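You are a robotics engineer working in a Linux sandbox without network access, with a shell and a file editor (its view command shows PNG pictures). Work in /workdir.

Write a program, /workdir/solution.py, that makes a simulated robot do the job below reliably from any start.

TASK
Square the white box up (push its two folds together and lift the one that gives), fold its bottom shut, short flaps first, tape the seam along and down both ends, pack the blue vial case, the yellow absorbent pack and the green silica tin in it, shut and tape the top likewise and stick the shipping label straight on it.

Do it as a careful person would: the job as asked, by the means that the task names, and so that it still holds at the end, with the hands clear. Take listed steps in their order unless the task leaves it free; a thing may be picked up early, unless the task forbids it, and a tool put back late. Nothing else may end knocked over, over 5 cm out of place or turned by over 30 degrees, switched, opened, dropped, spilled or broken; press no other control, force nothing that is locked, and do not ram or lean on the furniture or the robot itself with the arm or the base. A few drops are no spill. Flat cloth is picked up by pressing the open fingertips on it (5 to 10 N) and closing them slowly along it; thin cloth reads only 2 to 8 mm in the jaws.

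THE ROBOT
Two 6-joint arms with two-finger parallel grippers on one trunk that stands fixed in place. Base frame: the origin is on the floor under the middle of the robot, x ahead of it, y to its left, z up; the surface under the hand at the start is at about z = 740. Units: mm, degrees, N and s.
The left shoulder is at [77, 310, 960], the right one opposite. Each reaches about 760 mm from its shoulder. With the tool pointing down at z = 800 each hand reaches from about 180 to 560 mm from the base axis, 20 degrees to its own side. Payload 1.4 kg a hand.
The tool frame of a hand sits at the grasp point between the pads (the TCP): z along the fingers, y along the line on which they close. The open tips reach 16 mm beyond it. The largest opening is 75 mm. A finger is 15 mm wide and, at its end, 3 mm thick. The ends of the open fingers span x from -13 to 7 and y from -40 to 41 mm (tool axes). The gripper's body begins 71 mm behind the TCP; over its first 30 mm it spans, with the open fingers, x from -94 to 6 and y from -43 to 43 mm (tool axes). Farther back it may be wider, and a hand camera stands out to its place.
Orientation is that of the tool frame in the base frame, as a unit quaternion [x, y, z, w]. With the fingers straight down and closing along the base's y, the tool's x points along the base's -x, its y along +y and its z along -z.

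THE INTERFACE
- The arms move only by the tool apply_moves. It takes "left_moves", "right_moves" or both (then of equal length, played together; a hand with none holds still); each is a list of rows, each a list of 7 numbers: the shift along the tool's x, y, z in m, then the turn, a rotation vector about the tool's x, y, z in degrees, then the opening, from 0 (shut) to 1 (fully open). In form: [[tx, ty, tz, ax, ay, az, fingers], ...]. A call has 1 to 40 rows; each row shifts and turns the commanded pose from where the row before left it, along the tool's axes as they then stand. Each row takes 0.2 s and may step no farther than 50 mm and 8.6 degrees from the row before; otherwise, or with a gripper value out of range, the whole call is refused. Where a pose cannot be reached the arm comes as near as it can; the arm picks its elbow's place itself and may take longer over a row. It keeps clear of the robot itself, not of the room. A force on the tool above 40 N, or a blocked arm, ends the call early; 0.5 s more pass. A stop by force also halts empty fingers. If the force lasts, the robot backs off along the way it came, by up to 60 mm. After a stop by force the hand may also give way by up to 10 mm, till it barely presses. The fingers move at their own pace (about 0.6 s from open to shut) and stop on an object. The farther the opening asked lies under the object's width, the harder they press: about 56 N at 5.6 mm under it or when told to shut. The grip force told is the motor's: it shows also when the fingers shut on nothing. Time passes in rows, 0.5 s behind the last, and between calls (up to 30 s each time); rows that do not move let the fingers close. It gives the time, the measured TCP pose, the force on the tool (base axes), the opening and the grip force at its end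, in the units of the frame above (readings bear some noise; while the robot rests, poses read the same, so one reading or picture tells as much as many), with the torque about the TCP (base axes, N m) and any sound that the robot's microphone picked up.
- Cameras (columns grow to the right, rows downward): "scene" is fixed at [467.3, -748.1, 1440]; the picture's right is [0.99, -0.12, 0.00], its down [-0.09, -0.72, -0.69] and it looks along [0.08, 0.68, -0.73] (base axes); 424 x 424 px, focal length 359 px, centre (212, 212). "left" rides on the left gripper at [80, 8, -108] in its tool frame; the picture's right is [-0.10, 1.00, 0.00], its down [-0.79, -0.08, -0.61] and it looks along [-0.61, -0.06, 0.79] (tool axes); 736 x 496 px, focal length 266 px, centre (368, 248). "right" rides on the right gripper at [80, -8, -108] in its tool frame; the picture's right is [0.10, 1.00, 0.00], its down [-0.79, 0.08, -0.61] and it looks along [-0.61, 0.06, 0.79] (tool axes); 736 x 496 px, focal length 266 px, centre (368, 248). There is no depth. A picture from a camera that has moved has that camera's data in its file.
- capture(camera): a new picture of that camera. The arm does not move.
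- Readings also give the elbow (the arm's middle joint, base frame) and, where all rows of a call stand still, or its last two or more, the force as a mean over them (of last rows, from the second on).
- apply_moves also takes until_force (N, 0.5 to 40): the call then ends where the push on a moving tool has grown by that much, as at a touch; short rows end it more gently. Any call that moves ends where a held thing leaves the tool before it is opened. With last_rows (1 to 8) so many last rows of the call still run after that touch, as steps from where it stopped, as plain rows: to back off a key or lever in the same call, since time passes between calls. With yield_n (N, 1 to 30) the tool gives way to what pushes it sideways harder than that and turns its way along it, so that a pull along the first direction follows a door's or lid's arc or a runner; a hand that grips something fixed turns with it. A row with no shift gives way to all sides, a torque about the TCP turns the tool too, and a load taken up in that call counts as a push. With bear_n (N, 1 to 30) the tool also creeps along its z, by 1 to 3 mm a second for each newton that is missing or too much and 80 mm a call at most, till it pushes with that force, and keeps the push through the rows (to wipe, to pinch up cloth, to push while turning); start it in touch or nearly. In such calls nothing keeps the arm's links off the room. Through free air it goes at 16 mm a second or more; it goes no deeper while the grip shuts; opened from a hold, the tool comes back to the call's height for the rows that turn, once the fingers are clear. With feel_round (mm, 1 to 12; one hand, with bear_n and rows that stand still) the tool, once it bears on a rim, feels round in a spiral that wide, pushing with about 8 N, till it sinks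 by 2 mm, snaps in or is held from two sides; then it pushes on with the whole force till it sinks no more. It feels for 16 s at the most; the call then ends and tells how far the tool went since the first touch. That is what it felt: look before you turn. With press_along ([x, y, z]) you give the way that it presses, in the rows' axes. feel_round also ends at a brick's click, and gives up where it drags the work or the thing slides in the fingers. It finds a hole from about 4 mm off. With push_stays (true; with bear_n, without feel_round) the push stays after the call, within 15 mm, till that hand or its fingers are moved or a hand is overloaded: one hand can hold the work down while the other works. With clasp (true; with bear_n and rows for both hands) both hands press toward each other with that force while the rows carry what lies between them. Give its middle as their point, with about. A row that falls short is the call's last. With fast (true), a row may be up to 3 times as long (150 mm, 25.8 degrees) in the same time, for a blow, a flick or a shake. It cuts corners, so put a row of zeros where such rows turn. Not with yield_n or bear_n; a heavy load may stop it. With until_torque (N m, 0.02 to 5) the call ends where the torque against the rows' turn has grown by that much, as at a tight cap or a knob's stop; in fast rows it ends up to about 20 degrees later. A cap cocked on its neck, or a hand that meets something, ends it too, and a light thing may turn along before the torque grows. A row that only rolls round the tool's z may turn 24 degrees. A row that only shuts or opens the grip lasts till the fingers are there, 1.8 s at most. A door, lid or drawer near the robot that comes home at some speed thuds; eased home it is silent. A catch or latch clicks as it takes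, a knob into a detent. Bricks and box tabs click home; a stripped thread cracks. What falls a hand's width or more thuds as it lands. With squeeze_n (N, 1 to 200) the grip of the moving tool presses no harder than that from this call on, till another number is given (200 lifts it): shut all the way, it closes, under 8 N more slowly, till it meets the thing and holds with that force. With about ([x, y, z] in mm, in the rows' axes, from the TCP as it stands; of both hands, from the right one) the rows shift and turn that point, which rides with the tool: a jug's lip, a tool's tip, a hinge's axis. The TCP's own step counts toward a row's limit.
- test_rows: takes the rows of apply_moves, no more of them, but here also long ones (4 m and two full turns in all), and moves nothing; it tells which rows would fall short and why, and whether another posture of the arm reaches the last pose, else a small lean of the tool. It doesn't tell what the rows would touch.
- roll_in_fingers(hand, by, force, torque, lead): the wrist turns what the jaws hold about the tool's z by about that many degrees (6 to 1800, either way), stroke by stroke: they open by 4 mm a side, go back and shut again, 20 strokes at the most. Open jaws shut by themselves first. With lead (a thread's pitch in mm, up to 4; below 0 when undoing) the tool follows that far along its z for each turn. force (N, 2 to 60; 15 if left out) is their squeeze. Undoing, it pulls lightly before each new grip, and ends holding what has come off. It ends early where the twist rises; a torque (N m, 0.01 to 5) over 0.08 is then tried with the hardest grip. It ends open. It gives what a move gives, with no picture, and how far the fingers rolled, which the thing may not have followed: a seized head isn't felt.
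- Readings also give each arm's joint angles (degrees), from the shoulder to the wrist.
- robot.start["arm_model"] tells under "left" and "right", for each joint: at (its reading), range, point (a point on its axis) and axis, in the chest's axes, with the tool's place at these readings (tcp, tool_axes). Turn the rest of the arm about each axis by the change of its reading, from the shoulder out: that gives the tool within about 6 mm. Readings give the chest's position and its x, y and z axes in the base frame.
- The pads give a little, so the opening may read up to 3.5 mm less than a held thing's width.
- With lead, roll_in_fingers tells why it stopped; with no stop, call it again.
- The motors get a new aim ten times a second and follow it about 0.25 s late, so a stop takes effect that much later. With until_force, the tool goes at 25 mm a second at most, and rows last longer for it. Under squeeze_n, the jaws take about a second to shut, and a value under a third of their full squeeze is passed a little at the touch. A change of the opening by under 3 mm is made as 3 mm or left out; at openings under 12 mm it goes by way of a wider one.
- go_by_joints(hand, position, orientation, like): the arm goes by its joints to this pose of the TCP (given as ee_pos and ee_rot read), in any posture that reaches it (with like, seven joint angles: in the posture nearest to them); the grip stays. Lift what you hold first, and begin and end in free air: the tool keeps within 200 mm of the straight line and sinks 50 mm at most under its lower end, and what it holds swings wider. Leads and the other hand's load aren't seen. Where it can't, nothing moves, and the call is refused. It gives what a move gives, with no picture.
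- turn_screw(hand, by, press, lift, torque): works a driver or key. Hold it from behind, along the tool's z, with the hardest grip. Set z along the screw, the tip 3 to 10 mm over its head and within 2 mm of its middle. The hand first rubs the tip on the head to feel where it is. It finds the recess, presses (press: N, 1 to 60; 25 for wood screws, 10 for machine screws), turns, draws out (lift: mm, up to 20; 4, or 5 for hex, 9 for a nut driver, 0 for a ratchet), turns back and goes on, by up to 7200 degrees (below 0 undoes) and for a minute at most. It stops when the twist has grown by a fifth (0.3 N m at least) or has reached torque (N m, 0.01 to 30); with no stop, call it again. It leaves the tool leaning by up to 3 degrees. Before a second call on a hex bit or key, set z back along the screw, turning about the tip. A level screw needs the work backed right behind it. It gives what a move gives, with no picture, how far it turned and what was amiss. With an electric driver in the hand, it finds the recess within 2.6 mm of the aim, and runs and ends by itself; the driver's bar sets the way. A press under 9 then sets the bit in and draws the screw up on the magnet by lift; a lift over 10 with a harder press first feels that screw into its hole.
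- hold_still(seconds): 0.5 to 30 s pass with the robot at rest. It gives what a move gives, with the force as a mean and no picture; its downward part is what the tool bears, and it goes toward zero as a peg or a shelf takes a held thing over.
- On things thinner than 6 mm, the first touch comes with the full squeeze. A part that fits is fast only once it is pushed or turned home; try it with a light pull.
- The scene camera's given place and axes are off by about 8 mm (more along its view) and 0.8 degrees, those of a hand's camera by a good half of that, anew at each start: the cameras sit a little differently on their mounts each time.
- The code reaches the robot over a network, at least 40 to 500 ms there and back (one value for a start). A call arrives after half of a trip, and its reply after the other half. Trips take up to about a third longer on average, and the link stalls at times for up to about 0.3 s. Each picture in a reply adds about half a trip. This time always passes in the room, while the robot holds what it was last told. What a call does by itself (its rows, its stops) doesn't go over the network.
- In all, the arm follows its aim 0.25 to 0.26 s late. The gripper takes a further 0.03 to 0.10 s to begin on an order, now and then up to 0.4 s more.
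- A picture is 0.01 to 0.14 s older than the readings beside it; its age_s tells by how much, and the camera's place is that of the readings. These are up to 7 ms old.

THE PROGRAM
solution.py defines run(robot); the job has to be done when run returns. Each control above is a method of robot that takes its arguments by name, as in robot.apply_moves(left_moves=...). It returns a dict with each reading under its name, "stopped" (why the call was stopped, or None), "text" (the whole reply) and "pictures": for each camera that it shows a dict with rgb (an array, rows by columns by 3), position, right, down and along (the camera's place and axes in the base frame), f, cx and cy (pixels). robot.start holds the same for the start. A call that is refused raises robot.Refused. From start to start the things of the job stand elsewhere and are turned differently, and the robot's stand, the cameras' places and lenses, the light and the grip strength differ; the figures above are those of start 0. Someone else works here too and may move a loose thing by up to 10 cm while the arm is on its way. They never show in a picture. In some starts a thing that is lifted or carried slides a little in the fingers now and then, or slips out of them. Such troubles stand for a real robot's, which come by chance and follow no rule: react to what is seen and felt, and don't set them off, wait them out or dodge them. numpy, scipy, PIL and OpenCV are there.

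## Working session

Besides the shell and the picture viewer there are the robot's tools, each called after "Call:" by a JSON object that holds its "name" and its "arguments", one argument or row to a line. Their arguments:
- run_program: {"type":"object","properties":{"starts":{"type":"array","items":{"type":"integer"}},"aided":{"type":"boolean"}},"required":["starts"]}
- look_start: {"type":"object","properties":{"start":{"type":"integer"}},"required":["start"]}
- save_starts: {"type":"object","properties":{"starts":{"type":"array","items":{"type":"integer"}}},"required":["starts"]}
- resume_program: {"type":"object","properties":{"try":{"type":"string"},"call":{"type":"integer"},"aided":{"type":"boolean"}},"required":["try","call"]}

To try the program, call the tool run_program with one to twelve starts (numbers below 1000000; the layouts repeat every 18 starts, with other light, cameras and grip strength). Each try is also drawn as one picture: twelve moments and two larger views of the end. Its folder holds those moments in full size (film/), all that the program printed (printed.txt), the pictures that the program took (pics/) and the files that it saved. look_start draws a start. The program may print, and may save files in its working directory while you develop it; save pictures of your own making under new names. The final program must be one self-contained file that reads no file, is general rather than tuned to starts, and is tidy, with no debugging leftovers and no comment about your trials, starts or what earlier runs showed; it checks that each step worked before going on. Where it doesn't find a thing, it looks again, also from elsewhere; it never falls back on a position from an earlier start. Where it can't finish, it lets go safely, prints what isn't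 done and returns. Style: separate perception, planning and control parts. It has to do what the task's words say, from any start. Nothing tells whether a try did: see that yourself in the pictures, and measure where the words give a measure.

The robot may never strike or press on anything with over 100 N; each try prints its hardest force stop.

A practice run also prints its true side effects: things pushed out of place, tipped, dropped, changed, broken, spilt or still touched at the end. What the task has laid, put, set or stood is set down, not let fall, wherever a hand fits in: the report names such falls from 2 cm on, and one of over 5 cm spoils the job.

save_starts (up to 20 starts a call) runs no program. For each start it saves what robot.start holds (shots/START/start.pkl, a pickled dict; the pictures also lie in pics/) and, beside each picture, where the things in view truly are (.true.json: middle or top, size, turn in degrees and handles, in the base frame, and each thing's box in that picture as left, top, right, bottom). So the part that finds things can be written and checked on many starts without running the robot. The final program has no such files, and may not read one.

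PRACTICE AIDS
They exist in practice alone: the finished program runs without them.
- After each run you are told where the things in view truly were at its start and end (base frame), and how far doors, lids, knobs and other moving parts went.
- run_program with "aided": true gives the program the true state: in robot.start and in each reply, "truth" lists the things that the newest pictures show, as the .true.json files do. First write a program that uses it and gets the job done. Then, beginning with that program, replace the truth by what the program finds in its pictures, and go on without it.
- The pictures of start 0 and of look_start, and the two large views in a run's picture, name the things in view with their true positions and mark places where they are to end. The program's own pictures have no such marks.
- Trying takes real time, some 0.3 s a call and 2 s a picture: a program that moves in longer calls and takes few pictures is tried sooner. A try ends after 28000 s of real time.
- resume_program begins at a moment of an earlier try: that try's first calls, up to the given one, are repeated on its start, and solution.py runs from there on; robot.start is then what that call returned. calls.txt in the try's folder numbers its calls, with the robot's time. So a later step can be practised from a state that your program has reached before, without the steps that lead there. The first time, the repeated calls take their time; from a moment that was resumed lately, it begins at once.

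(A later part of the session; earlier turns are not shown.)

```bash
cd /workdir/dev; cat lib0.py boxlib.py gunlib.py; cat mk dry.py
```

```text
import pickle, cv2
np.set_printoptions(precision=1,suppress=True,linewidth=200)
OFF={'left':V(0.4,0.68,-0.7,1.25,0.5,-4.24),'right':V(0.3,-0.23,0.88,-1.73,0.71,2.89)}
KP=V(320,320,320,15,14.5,11)
Z3=np.zeros(3); Z6=np.zeros(6)
def tilt(az,t,yaw=0):
    """tool pointing down with the camera toward azimuth yaw+180, then tipped by t so that it points toward azimuth az"""
    return Rz(az)@Ry(-t)@Rz(-az)@Rz(yaw)@DOWN
def wrench(F,r=Z3):
    F=np.asarray(F,float); return np.r_[F,np.cross(np.asarray(r)/1000,F)]
WORLD4={'slab':block((20,0,840),(300,900,110)),'post':block((20,0,1100),(90,90,500)),'table':block((900,0,690),(1110,1400,100)),'case':block((490,277,759),(85,50,38),Rz(91)),'pack':block((490,149,755),(90,52,30),Rz(-100)),'tin':block((400,-365,758),(48,48,36)),
 'feeder':block((620,240,778),(160,120,76)),'gun':block((529,-446,769),(307,125,58),Rz(10)),'leaflet':block((790,-150,870),(10,420,280),Ry(20))}
class Bot:
    def __init__(s,robot):
        s.r=robot; s.last=robot.start; s.n=0; s.verbose=True; s.cmd={}; s.aim={}; s.load={}; s.pay={h:(0,Z3) for h in SIDE}; s.world=dict(WORLD4); s.gun=None; s.warn=6
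        if 'left_ee_pos' not in s.last: s.last=robot.hold_still(seconds=0.5)
        s.sync()
        s.grip={h:(min(1.0,s.last[h+'_grip_width']/75) if s.last[h+'_gripper_force']<3 else 0.0) for h in SIDE}
    def sync(s,hands=SIDE):
        for h in hands: s.cmd[h]=s.pose(h); s.aim[h]=s.raw(h); s.load[h]=Z6
    def raw(s,h):
        return np.array(s.last[h+'_ee_pos'],float),Rot.from_quat(s.last[h+'_ee_rot']).as_matrix()
    def q(s,h): return ik(h,*s.raw(h))+OFF[h]
    def pose(s,h): return fk(h,s.q(h))
    def felt(s,h):
        e=np.radians(ik(h,*s.aim[h])-ik(h,*s.raw(h))); W=V(1/1.2,1/1.2,1/1.2,1/.1,1/.1,1/.08)
        J=jac(h,s.q(h),s.pose(h)[0]+s.pose(h)[1]@V(0,0,14))[:3]
        return np.linalg.lstsq(J.T*W[:,None],KP*e*W,rcond=None)[0]
    def toraw(s,h,p,R,w=Z6):
        q=ik(h,p,R)
        if q is None: raise ValueError(f'{h} unreachable {p}')
        w=w+wrench(V(0,0,s.pay[h][0]),R@s.pay[h][1])
        q=q-OFF[h]+np.degrees(jac(h,q).T@w/KP)
        if ((q<LO).any() or (q>HI).any()) : raise ValueError(f'LIMIT {h} {q} at {p}')
        return fk(h,q)
    def show(s,tag,hands=SIDE,force=True):
        o=f"{tag} t={s.last['clock']}"+(f" STOP {s.last['stopped'][:110]}" if s.last['stopped'] else '')
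        extra=[f'{k}: {v}' for k,v in s.last.items() if not k.startswith(('left','right','chest','clock','text','pictures','stopped','truth','arm_model'))]
        for h in hands:
            p,R=s.pose(h); cp,cR=s.cmd[h]
            o+=f" | {h[0]} p={p} dp={p-cp} push={s.felt(h)} w={s.last[h+'_grip_width']}"
        if force or s.last["stopped"] or extra: print(o.replace('  ',' ').replace('[ ','['),*extra)
    def move(s,left=None,right=None,step=40,turn=7,tag='',**kw):
        W={h:w for h,w in (('left',left),('right',right)) if w is not None}
        W={h:([w] if isinstance(w,tuple) else w) for h,w in W.items()}
        rows={h:[] for h in W}; track={h:[] for h in W}; cur={h:s.cmd[h] for h in W}; prev={h:s.aim[h] for h in W}
        for k in range(max(len(w) for w in W.values())):
            n=1; seg={}
            for h,w in W.items():
                p,R,g,*f=w[min(k,len(w)-1)]; p0,R0=cur[h]
                p=p0 if p is None else np.asarray(p,float); R=R0 if R is None else R
                f=Z6 if not f else (wrench(f[0],R@V(0,0,14)) if len(f[0])==3 else f[0])
                rv=Rot.from_matrix(R0.T@R).as_rotvec(); seg[h]=(p0,R0,p,rv,g,s.load[h],f)
                n=max(n,int(np.ceil(np.linalg.norm(p-p0)/step)),int(np.ceil(np.degrees(np.linalg.norm(rv))/turn)),int(np.ceil(np.linalg.norm((f-s.load[h])[:3])/3)))
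                cur[h]=(p,R); s.load[h]=f
            for h,(p0,R0,p,rv,g,f0,f) in seg.items():
                if g is not None: s.grip[h]=g
                for i in range(1,n+1):
                    a,A=prev[h]; c,C=prev[h]=s.toraw(h,p0+(p-p0)*i/n,R0@Rot.from_rotvec(rv*i/n).as_matrix(),f0+(f-f0)*i/n)
                    track[h].append((p0+(p-p0)*i/n,R0@Rot.from_rotvec(rv*i/n).as_matrix(),s.grip[h]))
                    rows[h].append([*map(float,A.T@(c-a)/1000),*map(float,np.degrees(Rot.from_matrix(A.T@C).as_rotvec())),float(s.grip[h])])
        N=len(next(iter(rows.values())))
        if hasattr(s.r,'P'): s.check(track,N,tag)
        for a in range(0,N,40):
            s.last=s.r.apply_moves(**{h+'_moves':r[a:a+40] for h,r in rows.items()},**kw)
            if s.last['stopped']: break
        s.cmd.update(cur); s.aim.update(prev); s.show(tag,W,s.verbose)
        if s.last['stopped']: s.sync(W)
        return s.last
    def check(s,track,N,tag):
        import sys; worst={}
        for i in range(N):
            S={}
            for h in SIDE:
                p,R,g=track[h][i] if h in track else (*s.cmd[h],s.grip[h]); S[h]=arm_shape(h,ik(h,p,R),g)
                if h=='right' and s.gun is not None:
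                    Rg=R@s.gun[1].T; S[h]=tuple(np.concatenate(x) for x in zip(S[h],gun_shape(p-Rg@s.gun[0],Rg)))
            for h in track:
                P,r,k=S[h]
                for n,B in s.world.items():
                    d=gap(P,r,B)+(k==5)*200*(n=='slab')+np.where((k==0)|(k==8),50 if n[:4] in('fron','back','left','righ') else 6,0); j=d.argmin(); worst[h[0],n]=min(worst.get((h[0],n),(99,)),(round(d[j]),int(k[j]),i))
            d,a,b=between(S['left'],S['right']); worst['l','r']=min(worst.get(('l','r'),(99,)),(round(d-10),int(a),int(b),i))
        bad={f'{a}-{b}':v for (a,b),v in worst.items() if v[0]<s.warn}; s.shapes=list(S.values())
        if bad: print('line',sys._getframe(2).f_lineno-RUN0 if sys._getframe(2).f_code.co_name=='run' else sys._getframe(3).f_lineno-RUN0,tag,f'N={N}',bad,file=sys.stderr)
    def draw(s,name='a'):
        if hasattr(s.r,'P'): draw(s.shapes,s.world,name)
    def goq(s,**tg):
        Q={h:(ik(h,*s.cmd[h]),ik(h,t[0],t[1]) if len(t)==3 else t[0],t[-1]) for h,t in tg.items()}
        n=int(max(np.abs(b-a).max() for a,b,g in Q.values())/5)+1
        return s.move(**{h:[(*fk(h,a+(b-a)*(i+1)/n),g) for i in range(n)] for h,(a,b,g) in Q.items()},tag='goq')
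    def save(s,name='state'):
        pickle.dump((s.cmd,s.aim,s.load,s.grip,s.pay),open(name+'.st','wb')); print('SAVED',name,s.last['clock'])
    def restore(s,path):
        s.cmd,s.aim,s.load,s.grip,*r=pickle.load(open('/workdir/runs/'+path+'.st','rb'))
        if r: s.pay=r[0]
    def snap(s,cam,name=None):
        o=s.r.capture(camera=cam); p=o['pictures'][cam]; s.truth=o.get('truth')
        if name:
            p['q']={h:canon(h,s.last[h+'_joint angles']) for h in SIDE}; p['truth']=s.truth
            pickle.dump(p,open(name+'.pkl','wb')); cv2.imwrite(name+'.png',p['rgb'][:,:,::-1])
        return p
    def look(s,tag='',cam='scene'):
        s.n+=1; s.snap(cam,f's{s.n:02d}{tag}'); T=s.truth or []
        if isinstance(T,dict): T=T['things']
        o=[]
        for t in T:
            n=t['name']
            if n in('white box','red tape gun'): o.append(f"{n.split()[-1]} {t['centre']} yaw {t['yaw']} tilt {t['tilt']};")
            elif 'now' in t and ('wall' in n or abs(t['now'])>=1): o.append(f"{''.join(w[0] for w in n.split()[2:])}={t['now']:.0f}"+(f"{t['centre']}" if 'back wall' in n else ''))
            elif 'tape' in n: o.append(str(t))
        print(f'   [{s.n}{tag}]',' '.join(sorted(o)).replace('.0',''))
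        return {t['name']:t for t in T}
import sys as _s; RUN0=_s._getframe().f_lineno
def things(b):
    T=b.truth or []
    if isinstance(T,dict): T=T['things']
    return {t['name']:t for t in T}
def boxpose(T):
    """centre, e along the length to the right wall, d from front to back, z from bottom to top"""
    W={n:T['white box %s wall'%n] for n in ('right','back','left') if 'white box %s wall'%n in T}; F=V(*T['white box']['centre'])
    z=-unit(next(iter(W.values()))['axis'])
    if 'back' in W: Pb=V(*W['back']['pivot']); e=unit(Pb-V(*W['back']['centre'])); c=(F+V(*W['back']['centre']))/2
    elif 'right' in W: Pr=V(*W['right']['pivot']); e=unit(Pr-F); c=F+V(*W['right']['centre'])-Pr
    else: Pl=V(*W['left']['pivot']); h=Pl-V(*W['left']['centre']); c=F+h; e=unit(F+2*h-Pl)
    return c,e,unit(c-F),z
def clasp2(hand,c,yaw,psi,beta,half):
    s=SIDE[hand]; n=V(0,-s,0); fin=Ry(psi)@V(0,0,1); z=n*np.cos(np.radians(beta))-fin*np.sin(np.radians(beta))
    R=Rz(yaw)@frame(z,-fin)
    return c-Rz(yaw)@n*half-R@V(6,0,16),R
def tips_in_box(b):
    T=things(b)
    try: c,e,d,z=boxpose(T)
    except KeyError: return 'no box'
    M=np.column_stack([e,np.cross(z,e),z]); o=f'box c={c} e={e*100} z={z*100} '
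    for h in SIDE:
        p,R=b.pose(h); w=b.last[h+'_grip_width']/2+1.5
        o+=f" {h[0]}: {(p+R@V(6,w,16)-c)@M} {(p+R@V(6,-w,16)-c)@M} F={b.felt(h)}"
    return o.replace('  ',' ').replace('[ ','[')
def on_walls(b):
    try: c,e,d,z=boxpose(things(b))
    except (KeyError,StopIteration): return 'no box'
    M=np.column_stack([e,d,z]); o=f"c={c} z={z*100} e={e*100}"
    for h in SIDE:
        P,R=b.pose(h); w=b.last[h+'_grip_width']/2+1.5; o+=f" {h[0]}={(P+R@V(6,w,16)-c)@M}{(P+R@V(6,-w,16)-c)@M} F={b.felt(h)@e:.0f}"
    return o.replace('  ',' ').replace('[ ','[')
def pinch_pose(hand,c,Rb,off,depth=50,side=0):
    """Rb: box frame with x along the tube away from the hands, y left, z up when lying; off = tool pitch against the tube"""
    return c+Rb@V(-122+depth-16,SIDE[hand]*111,side),Rb@Ry(off-90)@DOWN
def set_box(b):
    T=things(b); c,e,d,z=boxpose(T); M=np.column_stack([e,np.cross(z,e),z])
    ang=lambda n:T.get('white box '+n+' flap',{}).get('now',0)
    b.world.update(carton(c,M,90,(ang('right bottom'),ang('back bottom')),(ang('right top'),ang('back top'))))
    return c,e,d,z
def no_box(b):
    for k in list(b.world):
        if k[:4] in ('fron','back','left','righ'): del b.world[k]
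def seam(b):
    """middle of the upper face and its frame: x along the seam toward the left, y toward the robot, z up"""
    c,e,d,z=boxpose(things(b)); s=unit(e*V(1,1,0)); s*=np.sign(s[1]); S=np.column_stack([s,np.cross(V(0,0,1),s),V(0,0,1)])
    return c+V(0,0,51),S
def seq(L): return {h:[l[h] for l in L] for h in L[0]}
def sind(a): return np.sin(np.radians(a))
def cosd(a): return np.cos(np.radians(a))
def taper(b,o,S):
    G=gripof(15,1,-48); b.gun=G; sa=np.degrees(np.arctan2(S[1,0],S[0,0]))
    def g(al,dz,lean,F=Z3,side=0):
        p,R=at(G,o+S@V(al,side,dz),gunR(sa,lean),ROLLER); return p,R,0,wrench(S@np.asarray(F,float),o+S@V(al,side,dz)-p)
    def where():
        p,R=b.pose('right'); Rg=R@G[1].T; r=(p-Rg@G[0]+Rg@ROLLER-o)@S; u=Rg[:,0]@S
        t=things(b).get('red tape gun'); c=(V(*t['centre'])-o)@S if t else None
        return f"roller {r} lean {np.degrees(np.arctan2(-u[0],-u[2])):.0f} origin {(p-Rg@G[0]-o)@S} true {c}".replace('  ',' ').replace('[ ','[')
    return g,where
Z3=np.zeros(3)
ROLLER=V(143.5,-50,0); ROLL=V(38.5,10,0)
def gripof(tau,flip,u=-62,w=-8):
    z=V(np.sin(np.radians(tau)),0,-np.cos(np.radians(tau))); x=V(-1,0,0)*(-1 if flip else 1)
    return V(u,-18,w),frame(z,x)
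def gunR(sa,g):
    s=V(np.cos(np.radians(sa)),np.sin(np.radians(sa)),0); up=V(0,0,1)
    u=-up*np.cos(np.radians(g))-s*np.sin(np.radians(g)); v=-s*np.cos(np.radians(g))+up*np.sin(np.radians(g))
    return np.column_stack([u,v,np.cross(u,v)])
def at(G,o,R,pt=Z3):
    o=o-R@pt; return o+R@G[0],R@G[1]
def lookat(hand,target,dist,az,el,roll=0):
    d=Rz(az)@V(np.cos(np.radians(el)),0,-np.sin(np.radians(el)))
    c0,M0=cam_in_tool(hand); ray=M0@unit(V(0,-0.45,1))
    best=None
    for r in range(-180,180,10):
        A=frame(d,(0,0,-1))@Rz(r); B=frame(ray,(1,0,0)); R=A@B.T; p=target-d*dist-R@c0
        m=min(margin(hand,p,R),15)-abs(r-roll)*0.01
        if best is None or m>best[0]: best=(m,p,R)
    if best[0]<0: print('lookat margin',best[0])
    return best[1:]
def clasp(hand,c,yaw,psi,beta,half=113):
    s=SIDE[hand]; n=V(0,-s,0); fin=Ry(psi)@V(0,0,1); z=n*np.cos(np.radians(beta))-fin*np.sin(np.radians(beta))
    R=Rz(yaw)@frame(z,-fin); tip=V(6 if beta>0 else -12,0,16)
    return c-Rz(yaw)@n*half-R@tip,R
LYING=np.column_stack([(0,-1,0),(0,0,1),(-1,0,0)])@np.diag([1,1,1.0])
#!/bin/sh
cd /workdir/dev; cat kin.py cam.py geo.py view.py gunlib.py lib0.py "$@" > ../solution.py; python3 -m py_compile ../solution.py
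# dry.py [pkl]: runs ../solution.py against a perfect follower, to catch unreachable poses
import sys,os,pickle,runpy,numpy as np,tempfile,io,contextlib,traceback
from kin import *
pic=pickle.load(open('/workdir/runs/'+sys.argv[1]+'.pkl','rb'))
class Fake:
    class Refused(Exception): pass
    def __init__(s):
        s.P={h:fk(h,pic['q'][h]) for h in SIDE}; s.t=0; s.start=s.rd()
    def rd(s):
        o={'clock':round(s.t,1),'stopped':None}
        for h,(p,R) in s.P.items():
            q=ik(h,p,R); q=np.zeros(6) if q is None else q
            o.update({h+'_ee_pos':p,h+'_ee_rot':Rot.from_matrix(R).as_quat(),h+'_grip_width':0,h+'_gripper_force':0,h+'_force':[0,0,0],h+'_ft_torque':[0,0,0],h+'_joint angles':uncanon(h,q)})
        return o
    def apply_moves(s,**k):
        for h in SIDE:
            for r in k.get(h+'_moves',[]):
                if np.linalg.norm(r[:3])>0.05 or np.linalg.norm(r[3:6])>8.6: print('ROW TOO LONG',h,r,file=sys.stderr)
                p,R=s.P[h]; s.P[h]=(p+R@np.array(r[:3])*1000,R@Rot.from_rotvec(np.radians(r[3:6])).as_matrix())
        s.t+=0.5+0.2*max(len(k.get(h+'_moves',[])) for h in SIDE); return s.rd()
    def hold_still(s,seconds): return s.rd()
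    def capture(s,camera): return {'pictures':{camera:dict(pic)},'truth':pic['truth']}
os.chdir(tempfile.mkdtemp())
try:
    with contextlib.redirect_stdout(io.StringIO() if len(sys.argv)<3 else sys.stdout): runpy.run_path('/workdir/solution.py')['run'](Fake())
    print('dry ok')
except Exception as e:
    print([f'{f.lineno}: {f.line}' for f in traceback.extract_tb(e.__traceback__) if f.name=='run' or 'solution' in f.filename][:2],repr(e))
```

```bash
cd /workdir/dev; for f in e1.py e2.py e4.py e5.py e6.py e7.py e8.py e10.py e11.py; do echo "#### $f"; cat $f; done
```

```text
#### e1.py
def run(robot):
    b=Bot(robot)
    RL=tilt(-90,30,0); RR=tilt(70,37,0)
    T=b.look(); y=T['white box back wall']['centre'][1]+150; x=T['white box back wall']['centre'][0]
    L=V(x,y+110,754); Rr=V(x,y-260,759)
    b.verbose=False
    b.move(left=(L+V(0,18,20),RL,0),right=(Rr+V(0,-22,20),RR,0),tag='near')
    b.move(left=(L+V(0,18,-1),RL,0),right=(Rr+V(0,-20,0),RR,0),step=4,tag='down')
    b.move(left=(L+V(0,9,-1),RL,0),right=(Rr+V(0,-12,0),RR,0),step=3,tag='in')
    F=20
    b.move(left=(None,None,0,V(0,-F,-1)),right=(None,None,0,V(0,F,0)),tag='push')
    b.verbose=True
    def arc(a): return V(x,y-110-150*np.cos(np.radians(a))-12,754+150*np.sin(np.radians(a)))
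    for a,F in ((12,15),(25,8),(45,3),(65,0),(80,0),(90,0),(100,0)):
        b.move(left=(None,None,0,V(0,-F,-1)),right=(arc(a),RR,0,V(0,F,0)),step=6,tag=f'a{a}')
        b.look()
    b.save()
    for a in (90,80,70,60,50,40):
        b.move(right=(arc(a)+V(0,0,-8),RR,0),step=6,tag=f'a{a}')
        b.look()
#### e2.py
def run(robot):
    b=Bot(robot); b.restore('022_start4/state'); b.verbose=False
    RL=tilt(-90,27,0); RR=tilt(15,25,0); x=503; y=-46
    def cr(a,y): return V(x,y-110-150*np.cos(np.radians(a)),743.5+150*np.sin(np.radians(a)))
    def hand(a,dy=0,out=0):
        n=V(0,-np.sin(np.radians(a)),-np.cos(np.radians(a))); t=V(0,-np.cos(np.radians(a)),np.sin(np.radians(a)))
        return cr(a,y+dy)+n*(out-7)*[1,1,0.3]-t*(12+max(0,a-85)*0.12)-RR[:,2]*15,RR,0
    b.move(left=(b.cmd['left'][0]+V(0,0,12),RL,0),step=3)
    RL2=tilt(-65,52,-20); L=lambda dy:(V(x,y+dy+110-6,772)-RL2[:,2]*15,RL2,0)
    b.move(left=L(0),right=hand(90,0),step=6); b.look()
    b.move(left=L(-70),right=hand(90,-70),step=6); b.look()
    b.move(right=[hand(a,-70) for a in range(90,109,3)],step=8); b.look()
    b.move(left=[(L(-70)[0]+V(-40,90,60),RL2,0),(V(330,200,900),RL2,0)],step=20); b.look()
    for lo,hi in ((108,126),(126,150)):
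        b.move(right=[hand(a,-70) for a in range(lo,hi+1,3)],step=8); b.look()
    b.move(right=[hand(a,-70,6) for a in range(150,105,-5)],step=8); b.look()
    b.move(right=[hand(a,-70,25) for a in range(105,65,-5)],step=8); b.look()
    b.save()
#### e4.py
def run(robot):
    b=Bot(robot); b.restore('040_start4/state'); b.verbose=False
    b.look(); c,e,d,z=set_box(b); top=c+V(0,0,47)
    for k in ('leftb','rightb'): del b.world[k]
    def R(h,t=35,f=15): return frame((np.tan(np.radians(f)),-SIDE[h]*np.tan(np.radians(t)),-1),(0,SIDE[h],0))
    def at_(a,r=55,off=2,t=35):
        o={}
        for h in SIDE:
            s=SIDE[h]; u=V(0,-s*np.sin(np.radians(a)),np.cos(np.radians(a))); n=V(0,s*np.cos(np.radians(a)),np.sin(np.radians(a)))
            o[h]=(top+V(14,s*112,0)+u*r+n*off-R(h,t)@V(-3,0,16),R(h,t),0)
        return o
    def seq(L): return {h:[l[h] for l in L] for h in SIDE}
    b.move(**{h:(b.cmd[h][0]-b.cmd[h][1][:,2]*62,Ry(-15)@b.cmd[h][1],0.5) for h in SIDE},step=10)
    b.move(**at_(0,110,35),step=15)
    b.move(**at_(0,55,25),step=15); b.look()
    b.move(**seq([at_(a,55,6) for a in range(0,46,5)])); b.look()
    b.move(**seq([at_(a,55,4) for a in range(50,91,5)])); b.look()
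    b.move(**seq([at_(a,55,4) for a in range(85,40,-5)])); b.look()
    b.save('half')
    b.move(**seq([at_(a,55,4,30) for a in range(50,121,5)])); b.look()
    b.move(**seq([at_(a,55,2,25) for a in range(125,146,5)])); b.look()
    b.move(**seq([at_(a,55,4,30) for a in range(135,50,-5)])); b.look()
    b.save()
#### e5.py
def run(robot):
    b=Bot(robot); b.restore('043_start4/short'); b.verbose=False
    b.world['pack']=block((490,178,755),(90,52,30),Rz(-100))
    b.look(); set_box(b); o,S=seam(b)
    b.move(left=(V(380,200,1060),tilt(-30,45,0),0.4),right=(V(380,-240,1050),tilt(30,45,0),0),step=20)
    Rl=frame((-sind(45),0,-cosd(45)),(1,0,0))
    def pin(o,S,back=0): return o+S@(V(40,77,48)-Rl[:,2]*back),S@Rl
    b.move(left=(*pin(o,S,70),0.4),step=20)
    no_box(b)
    b.move(left=(*pin(o,S),0.4),step=10)
    b.move(left=[(*pin(o,S),0)]*2,squeeze_n=20)
    o2=V(470,-50,o[2]); S2=Rz(120)
    b.move(left=(*pin(o2,S2),0),step=6,turn=2)
    b.move(left=[(*pin(o2,S2),0.4)]*2+[(*pin(o2,S2,70),0.4)],step=15); b.look()
    set_box(b); o,S=seam(b); print(o,S[:,0])
    if hasattr(robot,'P'): o,S=o2,S2
    b.save('moved')
    no_box(b)
    def R(h): 
        return S@(frame((0.3,-sind(38),-cosd(38)),(0,1,0)) if h=='right' else frame((-sind(55),0.15,-cosd(55)),(0,1,0)))
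    def at_(a,r=55,off=2):
        w={}
        for h in SIDE:
            k=1 if h=='right' else -1
            u=V(0,-k*sind(a),cosd(a)); n=V(0,k*cosd(a),sind(a))
            w[h]=(o+S@(V(0,k*77,0)+u*r+n*off)-R(h)@V(6,0,16),R(h),0)
        return w
    b.move(left=(o+S@V(90,0,130),R('left'),0),step=20)
    b.move(**at_(0,115,25),step=15)
    b.move(**at_(0,55,25),step=15); b.look()
    b.move(**seq([at_(a,55,6) for a in range(0,31,5)])); b.look()
    b.move(**seq([at_(a,55,6) for a in range(35,61,5)])); b.look()
    b.move(**seq([at_(a,55,3) for a in range(65,96,5)])); b.look(); b.show('95')
    b.move(**seq([at_(a,55,3) for a in range(100,106,5)])); b.look(); b.show('105')
    b.move(**seq([at_(a,55,4) for a in range(85,20,-10)])); b.look()
    b.save()
#### e6.py
def run(robot):
    b=Bot(robot); b.restore('041_start4/state'); b.verbose=False
    b.world['pack']=block((490,178,755),(90,52,30),Rz(-100))
    b.look(); set_box(b); o,S=seam(b)
    for k in ('leftb','rightb'): del b.world[k]
    def R(h,t):
        s=SIDE[h]; return S@frame((-s*np.tan(np.radians(t)),-np.tan(np.radians(8)),-1),(s,0,0))
    def one(h,a,t,r=58,off=2):
        s=SIDE[h]; u=V(-s*sind(a),0,cosd(a)); n=V(s*cosd(a),0,sind(a))
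        return (o+S@(V(s*112,-8,-4)+u*r+n*off)-R(h,t)@V(6 if a>100 else -3,0,16),R(h,t),0)
    def at_(a,t,a2=None,t2=None): return {'left':one('left',a,t),'right':one('right',a2 or a,t2 or t)}
    b.move(**seq([at_(a,32) for a in range(60,131,10)])); b.look()
    b.move(**seq([at_(a,32-(a-130)*0.8,130,35) for a in range(135,161,5)])); b.look()
    b.move(**seq([at_(a,7,130,35) for a in range(162,171,4)])); b.look(); b.show('170')
    b.move(**seq([at_(a,6,130,35) for a in range(172,177,4)])); b.look(); b.show('176')
    b.move(**seq([at_(a,32-(a-130)*0.8,130,35) for a in range(160,129,-10)]))
    b.move(**seq([at_(130,35,a,32-(a-130)*0.8) for a in range(135,161,5)]+[at_(130,35,a,7) for a in range(162,171,4)])); b.look()
    b.move(**seq([at_(130,35,a,32-(a-130)*0.8) for a in range(160,129,-10)]+[at_(a,32) for a in range(120,50,-10)])); b.look()
    b.move(**{h:(b.cmd[h][0]+V(0,SIDE[h]*50,60),None,0) for h in SIDE},step=15)
    b.save('short')
    no_box(b)
    Rn=S@frame((0.5,-sind(38),-cosd(38)),(0,1,0))
    def near(a,r=55,off=2): return (o+S@(V(0,77,0)+V(0,-sind(a),cosd(a))*r+V(0,cosd(a),sind(a))*off)-Rn@V(6,0,16),Rn,0)
    b.move(left=(b.cmd['left'][0]+S@V(80,0,0),None,0),right=near(0,115,35),step=15)
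    b.move(right=near(0,55,25),step=15)
    for A in (range(0,21,5),range(25,51,5),range(55,96,5)):
        b.move(right=[near(a,55,4) for a in A]); b.look()
    b.move(right=[near(a,55,4) for a in range(85,20,-10)]); b.look()
    b.save()
#### e7.py
def run(robot):
    b=Bot(robot); b.restore('044_start4/state'); b.verbose=False; up=V(0,0,1)
    b.world['pack']=block((490,178,755),(90,52,30),Rz(-100))
    b.look(); set_box(b); o,S=seam(b)
    b.move(left=(b.cmd['left'][0]+V(0,0,80),None,0),right=(b.cmd['right'][0]+V(-30,-60,20),None,0),step=15)
    RL=S@frame((-sind(45),0,-cosd(45)),(1,0,0))
    def hold(al,dz,g=1.0,F=Z3): return (o+S@V(al,0,2+dz)-RL@V(6,0,16),RL,g,F)
    b.move(left=hold(70,80),step=20)
    G=gripof(20,0); p,R=at(G,V(529,-446,769),Rz(10)); del b.world['gun']
    b.goq(right=(V(400,-400,1000),tilt(0,35),0.7))
    b.goq(right=(p-R[:,2]*70,R,0.7))
    b.move(right=(p,R,0.7),step=15)
    b.move(right=[(p,R,0.0)]*2,squeeze_n=200)
    b.move(right=(p+up*50,R,0),step=12)
    b.move(right=(*at(G,V(500,-450,810),Rz(60),ROLL),0),step=15,turn=4)
    p,R=at(G,V(500,-450,769),Rz(60),ROLL)
    b.move(right=(p,R,0),step=5)
    b.move(right=[(p,R,0.7),(p-R[:,2]*90,R,0.7)],step=20); T=b.look()
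    G=gripof(15,1,-48); p,R=at(G,V(490,-487,769),Rz(60))
    b.move(right=(V(400,-520,900),None,0.7))
    b.goq(right=(p-R[:,2]*100,R,0.7))
    b.move(right=(p,R,0.7),step=15)
    b.move(right=[(p,R,0.0)]*2)
    b.pay['right']=(4.0,G[1].T@(V(25,0,0)-G[0])); b.gun=G
    b.move(right=(p+V(-30,0,120),R,0),step=12)
    b.move(right=(p+V(-60,20,250),Ry(-20)@R,0),step=20)
    sa=np.degrees(np.arctan2(S[1,0],S[0,0]))
    def g(al,dz,lean): return (*at(G,o+S@V(al,0,dz),gunR(sa,lean),ROLLER),0)
    b.goq(right=g(-220,0,-10)); b.look()
    no_box(b)
    b.move(left=hold(70,0),step=8); b.move(left=hold(70,0,1,-15*up)); b.show('held'); b.look()
    b.move(right=g(-150,-45,-10),step=10); b.look(); b.snap('left','l1'); b.snap('right','r1')
    b.save()
    if hasattr(robot,'P'):
        for le in (-10,-20,-30,-40,-50,-60): print(le,[round(margin('right',*g(-126,z,le)[:2])) for z in (-60,-30,12)],file=_s.stderr)
        for le in (0,20,40,60): print(le,[round(margin('right',*g(a,14,le)[:2])) for a in (-112,-50,0,50,112)],file=_s.stderr)
        for le in (30,45,60,75,90,105): print(le,[round(margin('right',*g(126,z,le)[:2])) for z in (12,-30,-60)],file=_s.stderr)
#### e8.py
def run(robot):
    b=Bot(robot); b.restore('047_start4/edge'); b.verbose=False; up=V(0,0,1)
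    o,S=V(478,-36,917),Rz(122); g,where=taper(b,o,S)
    def see(n): b.look(); b.snap('left','l'+n); print(where())
    b.move(left=(V(440,330,900),frame((0.4,-0.6,-0.45),(0,0,-1)),1),step=20)
    b.move(right=[g(108+12*sind(a),2+12*cosd(a),50+a*10/90,(0,0,-5*cosd(a)),-5) for a in range(0,91,15)],turn=4); see('d')
    b.move(right=g(100,-55,60,Z3,-5),step=4); see('e')
    b.move(right=g(100,-55,45,Z3,-5),turn=3,tag='45')
    b.move(right=g(100,-55,30,Z3,-5),turn=3,tag='30'); see('f')
    b.move(right=g(160,-55,30,Z3,-5),step=6,tag='off')
    b.move(right=g(160,80,30),step=15,tag='up'); see('g')
    b.save()
#### e10.py
def run(robot):
    b=Bot(robot); b.restore('050_start4/state'); b.verbose=False; up=V(0,0,1)
    b.world['pack']=block((490,178,755),(90,52,30),Rz(-100)); del b.world['gun']
    b.look(); set_box(b); o,S=seam(b); g,where=taper(b,o,S); G=b.gun
    b.move(right=g(-200,80,10),step=30)
    p,R=at(G,V(490,-487,769),Rz(60))
    b.goq(right=(p+V(-60,20,250),Ry(-20)@R,0))
    b.move(right=[(p+V(-30,0,120),R,0),(p+up*15,R,0)],step=20)
    b.move(right=(p,R,0),step=4); b.pay['right']=(0,Z3); b.gun=None
    b.move(right=[(p,R,0.7),(p,R,0.7),(p-R[:,2]*100,R,0.7)],step=20); b.look()
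    b.world['gun']=block((490,-487,769),(307,125,58),Rz(60))
    b.move(right=(V(430,-450,950),None,0))
    def tips(o,S,gap,F=0):
        w={}
        for h in SIDE:
            s=SIDE[h]; R=frame((0.55,-s*0.55,-0.65) if s>0 else (0.35,0.55,-0.75),(0,0,-1)); w[h]=(o+S@V(s*(114+gap),0,-35)-R@V(4,0,16),R,0,S@V(-s*F,0,0))
        return w
    b.goq(**{h:(w[0]+V(0,0,30),w[1],0) for h,w in tips(o,S,50).items()})
    b.move(**tips(o,S,20),step=10); no_box(b)
    b.move(**tips(o,S,0),step=4); b.move(**tips(o,S,0,7)); b.look()
    sa=np.degrees(np.arctan2(S[1,0],S[0,0])); o2=V(425,0,917)
    b.move(**seq([tips(o+(o2-o)*t,Rz(sa+(90-sa)*t),0,7) for t in np.linspace(0,1,16)])); b.look()
    b.move(**tips(o2,Rz(90),0)); b.move(**tips(o2,Rz(90),30),step=6); b.look()
    b.save('yawed')
    o,S=seam(b); c=o-up*51
    if hasattr(robot,'P'): c=V(425,0,866)
    def cl(c,psi,gap,F=0): return {h:(*clasp2(h,c,0,psi,25,114+gap),1.0,V(0,-SIDE[h]*F,0)) for h in SIDE}
    b.goq(**{h:w[:3] for h,w in cl(c,-65,30).items()})
    b.move(**cl(c,-65,0),step=5); b.move(**cl(c,-65,0,14)); b.look(); print(on_walls(b))
    b.move(**cl(c+V(0,0,30),-65,0,14),step=6); b.look(); print(on_walls(b))
    for psi in (-35,-5,25):
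        b.move(**cl(c+V(0,0,30),psi,0,14),turn=3); b.look(); print(on_walls(b))
    b.save()
#### e11.py
def run(robot):
    b=Bot(robot); b.restore('051_start4/yawed'); b.verbose=False; up=V(0,0,1)
    def pose():
        b.snap('scene'); c,e,d,z=boxpose(things(b)); return c,np.degrees(np.arctan2(e[1],e[0]))+90,np.degrees(np.arctan2(-z[0],-z[2]))
    for name,beta,p0,kw in (('b17',17,-60,{}),('b35',35,-70,{}),('direct',25,-30,{}),('builtin',25,-65,dict(clasp=True,bear_n=12))):
        c,yaw,t=pose(); F=0 if kw else 14
        def cl(c,psi,gap,F=0,yaw=0): return {h:(*clasp2(h,c,yaw,psi,beta,114+gap),1.0,V(0,-SIDE[h]*F,0)) for h in SIDE}
        b.move(**cl(c,p0,30,0,yaw),step=15)
        b.move(**cl(c,p0,0,0,yaw),step=5); b.move(**cl(c,p0,0,F,yaw),**kw)
        c=V(430,0,866); b.move(**cl(c+up*12,p0,0,F),step=4,**kw); o=[]; c1,_,t=pose(); o.append((0,round(c1[2]-878),round(t)))
        for a in range(8,57,8):
            h=max(126*cosd(a)+79*sind(a)-126,0)+12
            b.move(**cl(c+up*h,p0+a,0,F),turn=2,step=4,**kw); c1,_,t=pose(); o.append((p0+a,round(c1[2]-866-h),round(t-a)))
            if abs(t-a)>7 or c1[2]<866+h-9: break
        print(name,o)
        b.move(**seq([cl(c+up*(max(126*cosd(x)+79*sind(x)-126,0)+8),p0+x,0,F) for x in np.linspace(a,0,8)]+[cl(c,p0,0,F)]),**kw)
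        b.move(**cl(c,p0,35),step=8)
```

```bash
cd /workdir; for r in 022 027 039 040; do echo "#### $r"; sed -n '/^def run/,$p' runs/${r}_start4/solution.py; done; cat dev/layouts.py dev/view.py; ls shots/4 shots/4/pics; cat shots/4/pics/*scene.true.json | python3 -c "
import json,sys
d=json.load(sys.stdin)
T=d['things'] if isinstance(d,dict) else d
for t in T: print(t)"
```

```text
#### 022
def run(robot):
    b=Bot(robot)
    RL=tilt(-90,27,0); RR=tilt(15,20,0)
    T=b.look(); y=T['white box back wall']['centre'][1]+150; x=T['white box back wall']['centre'][0]
    L=V(x,y+110,754)
    def cr(a,y): return V(x,y-110-150*np.cos(np.radians(a)),743.5+150*np.sin(np.radians(a)))
    def hand(a,dy=0,out=0):
        n=V(0,-np.sin(np.radians(a)),-np.cos(np.radians(a))); t=V(0,-np.cos(np.radians(a)),np.sin(np.radians(a)))
        return cr(a,y+dy)+V(0,-4,-3)+n*(3+out)-t*min(a,100)*0.05*(a>60)-RR[:,2]*15,RR,0
    b.verbose=False
    b.move(left=(L+V(0,18,20),RL,0),right=(hand(2)[0]+V(0,-10,25),RR,0),tag='near')
    b.move(left=(L+V(0,18,-1),RL,0),right=(hand(2)[0]+V(0,-10,2),RR,0),step=4,tag='down')
    b.move(left=(L+V(0,9,-1),RL,0),right=(hand(2)[0]+V(0,0,2),RR,0),step=3,tag='in')
    F=20
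    b.move(left=(None,None,0,V(0,-F,-1)),right=(None,None,0,V(0,F,0)),tag='push'); b.show('push'); b.look()
    for a,F in ((12,16),(25,10),(45,4),(70,0),(90,0)):
        b.move(left=(None,None,0,V(0,-F,-1)),right=(*hand(a),V(0,F,0)),step=6,tag=f'a{a}')
        b.look()
    b.save()
    RL2=tilt(-90,58,0); tip=L+V(0,9,-1)+RL[:,2]*15
    b.move(left=(tip-RL[:,2]*15+V(0,-120,0),RL,0),right=hand(90,-115),step=8); b.look()
    b.move(left=(tip-RL2[:,2]*15+V(0,-120,1),RL2,0),right=hand(90,-115),step=8); b.look()
    b.move(right=[hand(a,-115) for a in range(90,116,5)],step=8); b.look()
    b.move(left=(b.cmd['left'][0]+V(0,150,40),RL2,0),step=20); b.look()
    b.save('over')
    for top in (130,150):
        b.move(right=[hand(a,-115) for a in range(115,top+1,5)],step=8); b.look('top')
        b.move(right=[hand(a,-115,3) for a in range(top,105,-5)],step=8); b.look()
    b.move(right=[hand(a,-115,6) for a in range(105,85,-5)],step=8); b.look()
    b.move(right=[hand(a,-115,6) for a in range(85,55,-5)],step=8); b.look()
#### 027
def run(robot):
    b=Bot(robot); b.restore('026_start4/state'); b.verbose=False
    RR=tilt(65,48,20); tip=lambda x,y,z:(V(x,y,z)-RR[:,2]*15,RR,0)
    b.move(right=[(b.cmd['right'][0]+V(0,-25,10),None,0),tip(510,-340,860),tip(510,-300,790)],step=15); b.look()
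    b.move(right=tip(510,-140,790),step=10); b.look()
    b.move(right=[tip(510,-175,790),tip(490,-200,840)],step=15); b.look()
    b.save()
#### 039
def run(robot):
    b=Bot(robot); b.restore('027_start4/state'); b.verbose=False
    c=V(520,-27,818); Rb=Rz(-3); off=12
    def both(c,Rb,g,depth=55): return {h:(*pinch_pose(h,c,Rb,off,depth,12),g) for h in SIDE}
    def seq(L): return {h:[l[h] for l in L] for h in SIDE}
    def lk(): b.look(); print(on_walls(b)[:60])
    b.look(); set_box(b)
    b.move(right=[(V(450,-260,900),None,0),(V(330,-250,900),None,0)])
    b.goq(**both(c+V(0,0,25),Rb,0.6,-35)); lk(); no_box(b)
    b.move(**both(c,Rb,0.6,-15),step=10)
    b.move(**both(c,Rb,0.6),step=10); lk(); b.verbose=True
    b.move(**both(c,Rb,0),squeeze_n=25); lk()
    b.move(**both(c+V(0,0,50),Rb,0),step=8); lk()
    L=[]
    for t in np.linspace(0,1,20)[1:]:
        R=Rz(-3*(1-t))@Ry(76*t); low=abs(R[2,0])*126+abs(R[2,2])*77
        L.append(both(V(520-115*t,-27*(1-t),740+low+50-38*t),R,0))
    b.move(**seq(L)); lk()
    b.save('air')
#### 040
def run(robot):
    b=Bot(robot); b.restore('039_start4/air'); b.verbose=False
    def lk(): b.look(); print(on_walls(b)[:50])
    for h in SIDE: b.cmd[h]=(b.cmd[h][0]+V(6,0,4),b.cmd[h][1])
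    b.move(**{h:(*b.cmd[h],0) for h in SIDE}); lk()
    for h in SIDE:
        p,R=b.cmd[h]; p=p+V(-5,0,-8)
        b.move(**{h:[(None,None,0.25)]*2+[(p,Ry(-24)@R,0.25)]})
        b.move(**{h:(None,None,0)},squeeze_n=25); lk()
    c,e,d,z=boxpose(things(b)); a=np.degrees(np.arctan2(z[0],-z[2])); print(a)
    P0={h:b.cmd[h] for h in SIDE}
    def both(c2,t,g=0): return {h:(c2+Ry(t)@(p-c),Ry(t)@R,g) for h,(p,R) in P0.items()}
    b.move(**both(c+V(0,0,15),0),step=5)
    b.move(**both(V(425,0,885),a),step=8,turn=3); lk()
    b.move(**both(V(425,0,866),a),step=4); lk()
    b.move(**both(V(425,0,866),a,0.5)); lk()
    b.save()
import json,glob,pickle,numpy as np,cv2
from kin import *
def truth(n):
    T={}
    for f in sorted(glob.glob(f'/workdir/shots/{n}/pics/*.true.json')):
        J=json.load(open(f)); J=J['things'] if isinstance(J,dict) else J
        for t in J: T.setdefault(t['name'],t)
    return T
if __name__=='__main__':
    ims=[]; sc=0.3
    for n in range(18):
        T=truth(n); im=np.full((230,400,3),255,np.uint8)
        px=lambda p:(int(200-p[1]*sc),int(230-(p[0]-200)*sc))
        for x in (300,400,500,600,700): cv2.line(im,px((x,-700)),px((x,700)),(225,225,225),1)
        for y in range(-600,601,200): cv2.line(im,px((200,y)),px((1000,y)),(225,225,225) if y else (150,150,150),1)
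        def rect(c,size,yaw,col):
            P=[V(*c[:2])+(Rz(yaw)@V(a*size[0]/2,b*size[1]/2,0))[:2] for a,b in((1,1),(1,-1),(-1,-1),(-1,1))]; cv2.polylines(im,[np.array([px(p) for p in P])],True,col,1,cv2.LINE_AA)
        o=f'{n:2d}'
        for k,col in (('blue vial case',(255,0,0)),('yellow absorbent pack',(0,170,220)),('green silica tin',(0,160,0)),('label feeder',(0,0,0)),('shipping label',(200,0,200)),('red tape gun',(0,0,255)),('box leaflet',(120,120,120)),('white box',(90,90,90))):
            t=T.get(k)
            if not t: o+=f' {k.split()[-1]} -'; continue
            o+=f" {k.split()[-1]} {t['centre'][0]:.0f},{t['centre'][1]:.0f},{t['yaw']:.0f}"
            if k=='white box': rect(V(*t['centre'])+Rz(t['yaw'])@V(75,0,0),(374,252),t['yaw'],col)
            elif k=='box leaflet': rect(t['centre'],(420,200),t['yaw'],col)
            else: rect(t['centre'],t['size'],t['yaw'],col)
        print(o); cv2.putText(im,str(n),(4,16),0,0.6,(0,0,0),1); cv2.rectangle(im,(0,0),(399,229),(0,0,0),1); ims.append(im)
    ims+=[im*0]*2
    cv2.imwrite('../v/a.png',np.vstack([np.hstack(ims[i:i+4]) for i in range(0,20,4)]))
import cv2
def draw(shapes,blocks,name='a',centre=(450,0,900),sc=0.62):
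    views=[(V(0,-1,0),V(-1,0,0)),(V(0,-1,0),V(0,0,-1)),(V(1,0,0),V(0,0,-1))]; ims=[]
    for ex,ey in views:
        im=np.full((440,520 if ex[0]==0 else 420,3),255,np.uint8); px=lambda P:(np.c_[(P-V(*centre))@ex,(P-V(*centre))@ey]*sc+[im.shape[1]/2,220]).astype(int)
        for (P,r,k),col in zip(shapes,((200,120,60),(60,160,60),(0,120,255),(150,0,150))*4):
            for u,rr in zip(px(P),r): cv2.circle(im,tuple(map(int,u)),max(1,int(rr*sc)),col,1)
        for n,(c,h,R) in blocks.items():
            C=np.array([c+R@(h*[i,j,k]) for i in(-1,1) for j in(-1,1) for k in(-1,1)]); u=px(C)
            for i in range(8):
                for b in (1,2,4):
                    if not i&b: cv2.line(im,tuple(map(int,u[i])),tuple(map(int,u[i|b])),(0,0,0),1)
        cv2.rectangle(im,(0,0),(im.shape[1]-1,439),(128,128,128)); ims.append(im)
    im=np.hstack(ims)
    if name: cv2.imwrite(f'/workdir/v/{name}.png',im)
    return im
shots/4:
pics
start.pkl

shots/4/pics:
000_left.json
000_left.png
000_left.true.json
000_right.json
000_right.png
000_right.true.json
000_scene.json
000_scene.png
000_scene.true.json
{'name': 'white box', 'centre': [495.0, -25.0, 742.0], 'size': [220.0, 101.0, 4.0], 'yaw': -90.0, 'tilt': 0, 'foot_top_z': [740.0, 744.0]}
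{'name': 'blue vial case', 'centre': [490.0, 277.0, 759.0], 'size': [85.0, 50.0, 38.0], 'yaw': 91.0, 'tilt': 0, 'foot_top_z': [740.0, 778.0], 'box': [149, 130, 157, 149]}
{'name': 'white box inside', 'top': [450.0, -25.0, 818.0], 'size': [208.0, 138.0], 'yaw': -90.0}
{'name': 'yellow absorbent pack', 'centre': [490.0, 149.0, 755.0], 'size': [90.0, 52.0, 30.0], 'yaw': -100.0, 'tilt': 0, 'foot_top_z': [740.0, 770.0], 'box': [146, 149, 173, 182]}
{'name': 'green silica tin', 'centre': [400.0, -365.0, 758.0], 'size': [48.0, 48.0, 36.0], 'yaw': -90.0, 'tilt': 0, 'foot_top_z': [740.0, 776.0], 'box': [207, 330, 235, 365]}
{'name': 'shipping label', 'centre': [615.0, 240.0, 815.0], 'size': [76.0, 114.0, 0.0], 'yaw': -90.0, 'tilt': 0, 'foot_top_z': [814.0, 816.0], 'box': [162, 102, 212, 128]}
{'name': 'white box back bottom flap', 'centre': [406.0, -175.0, 751.0], 'handles': [[376.0, -211.0, 751.0]], 'moves': 'turns', 'axis': [0.0, -1.0, 0.0], 'pivot': [444.0, -175.0, 751.0], 'now': 0.0, 'shut_open': [90.0, 0.0], 'box': [145, 227, 221, 319]}
{'name': 'white box right bottom flap', 'centre': [410.0, -210.0, 744.0], 'handles': [[380.0, -186.0, 744.0]], 'moves': 'turns', 'axis': [0.0, 1.0, -0.03], 'pivot': [448.0, -210.0, 744.0], 'now': -0.0, 'shut_open': [90.0, 0.0], 'box': [187, 303, 221, 319]}
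{'name': 'white box front bottom flap', 'centre': [406.0, -25.0, 742.0], 'handles': [[376.0, 11.0, 742.0]], 'moves': 'turns', 'axis': [0.0, 1.0, 0.0], 'pivot': [444.0, -25.0, 742.0], 'now': 0.0, 'shut_open': [90.0, 0.0], 'box': [124, 200, 176, 264]}
{'name': 'white box left bottom flap', 'centre': [410.0, 10.0, 748.0], 'handles': [[380.0, -14.0, 749.0]], 'moves': 'turns', 'axis': [0.0, -1.0, 0.03], 'pivot': [448.0, 10.0, 748.0], 'now': 0.0, 'shut_open': [90.0, 0.0], 'box': [125, 188, 177, 238]}
{'name': 'white box back wall', 'centre': [495.0, -175.0, 751.0], 'moves': 'turns', 'axis': [-1.0, 0.0, 0.0], 'pivot': [495.0, -285.0, 749.0], 'now': 178.0, 'shut_open': [90.0, 0.0], 'box': [176, 211, 267, 304]}
{'name': 'white box left wall', 'centre': [495.0, 10.0, 748.0], 'moves': 'turns', 'axis': [-1.0, 0.0, 0.0], 'pivot': [495.0, -65.0, 749.0], 'now': 2.0, 'shut_open': [90.0, 0.0], 'box': [153, 175, 215, 226]}
{'name': 'white box right wall', 'centre': [495.0, -210.0, 744.0], 'moves': 'turns', 'axis': [-1.0, 0.0, 0.0], 'pivot': [495.0, -135.0, 743.0], 'now': 2.0, 'shut_open': [90.0, 0.0], 'box': [223, 284, 266, 304]}
{'name': 'label feeder', 'centre': [641.0, 240.0, 777.0], 'size': [120.0, 118.0, 75.0], 'yaw': -90.0, 'tilt': 0, 'foot_top_z': [740.0, 815.0], 'box': [169, 97, 225, 150]}
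{'name': 'white box left top flap', 'centre': [580.0, 10.0, 748.0], 'handles': [[610.0, 10.0, 748.0]], 'moves': 'turns', 'axis': [0.0, 1.0, -0.03], 'pivot': [542.0, 10.0, 748.0], 'now': 0.0, 'shut_open': [90.0, 0.0], 'box': [189, 167, 242, 211]}
{'name': 'white box back top flap', 'centre': [584.0, -175.0, 751.0], 'handles': [[614.0, -175.0, 751.0]], 'moves': 'turns', 'axis': [0.0, 1.0, 0.0], 'pivot': [546.0, -175.0, 751.0], 'now': 0.0, 'shut_open': [90.0, 0.0], 'box': [217, 201, 298, 281]}
```

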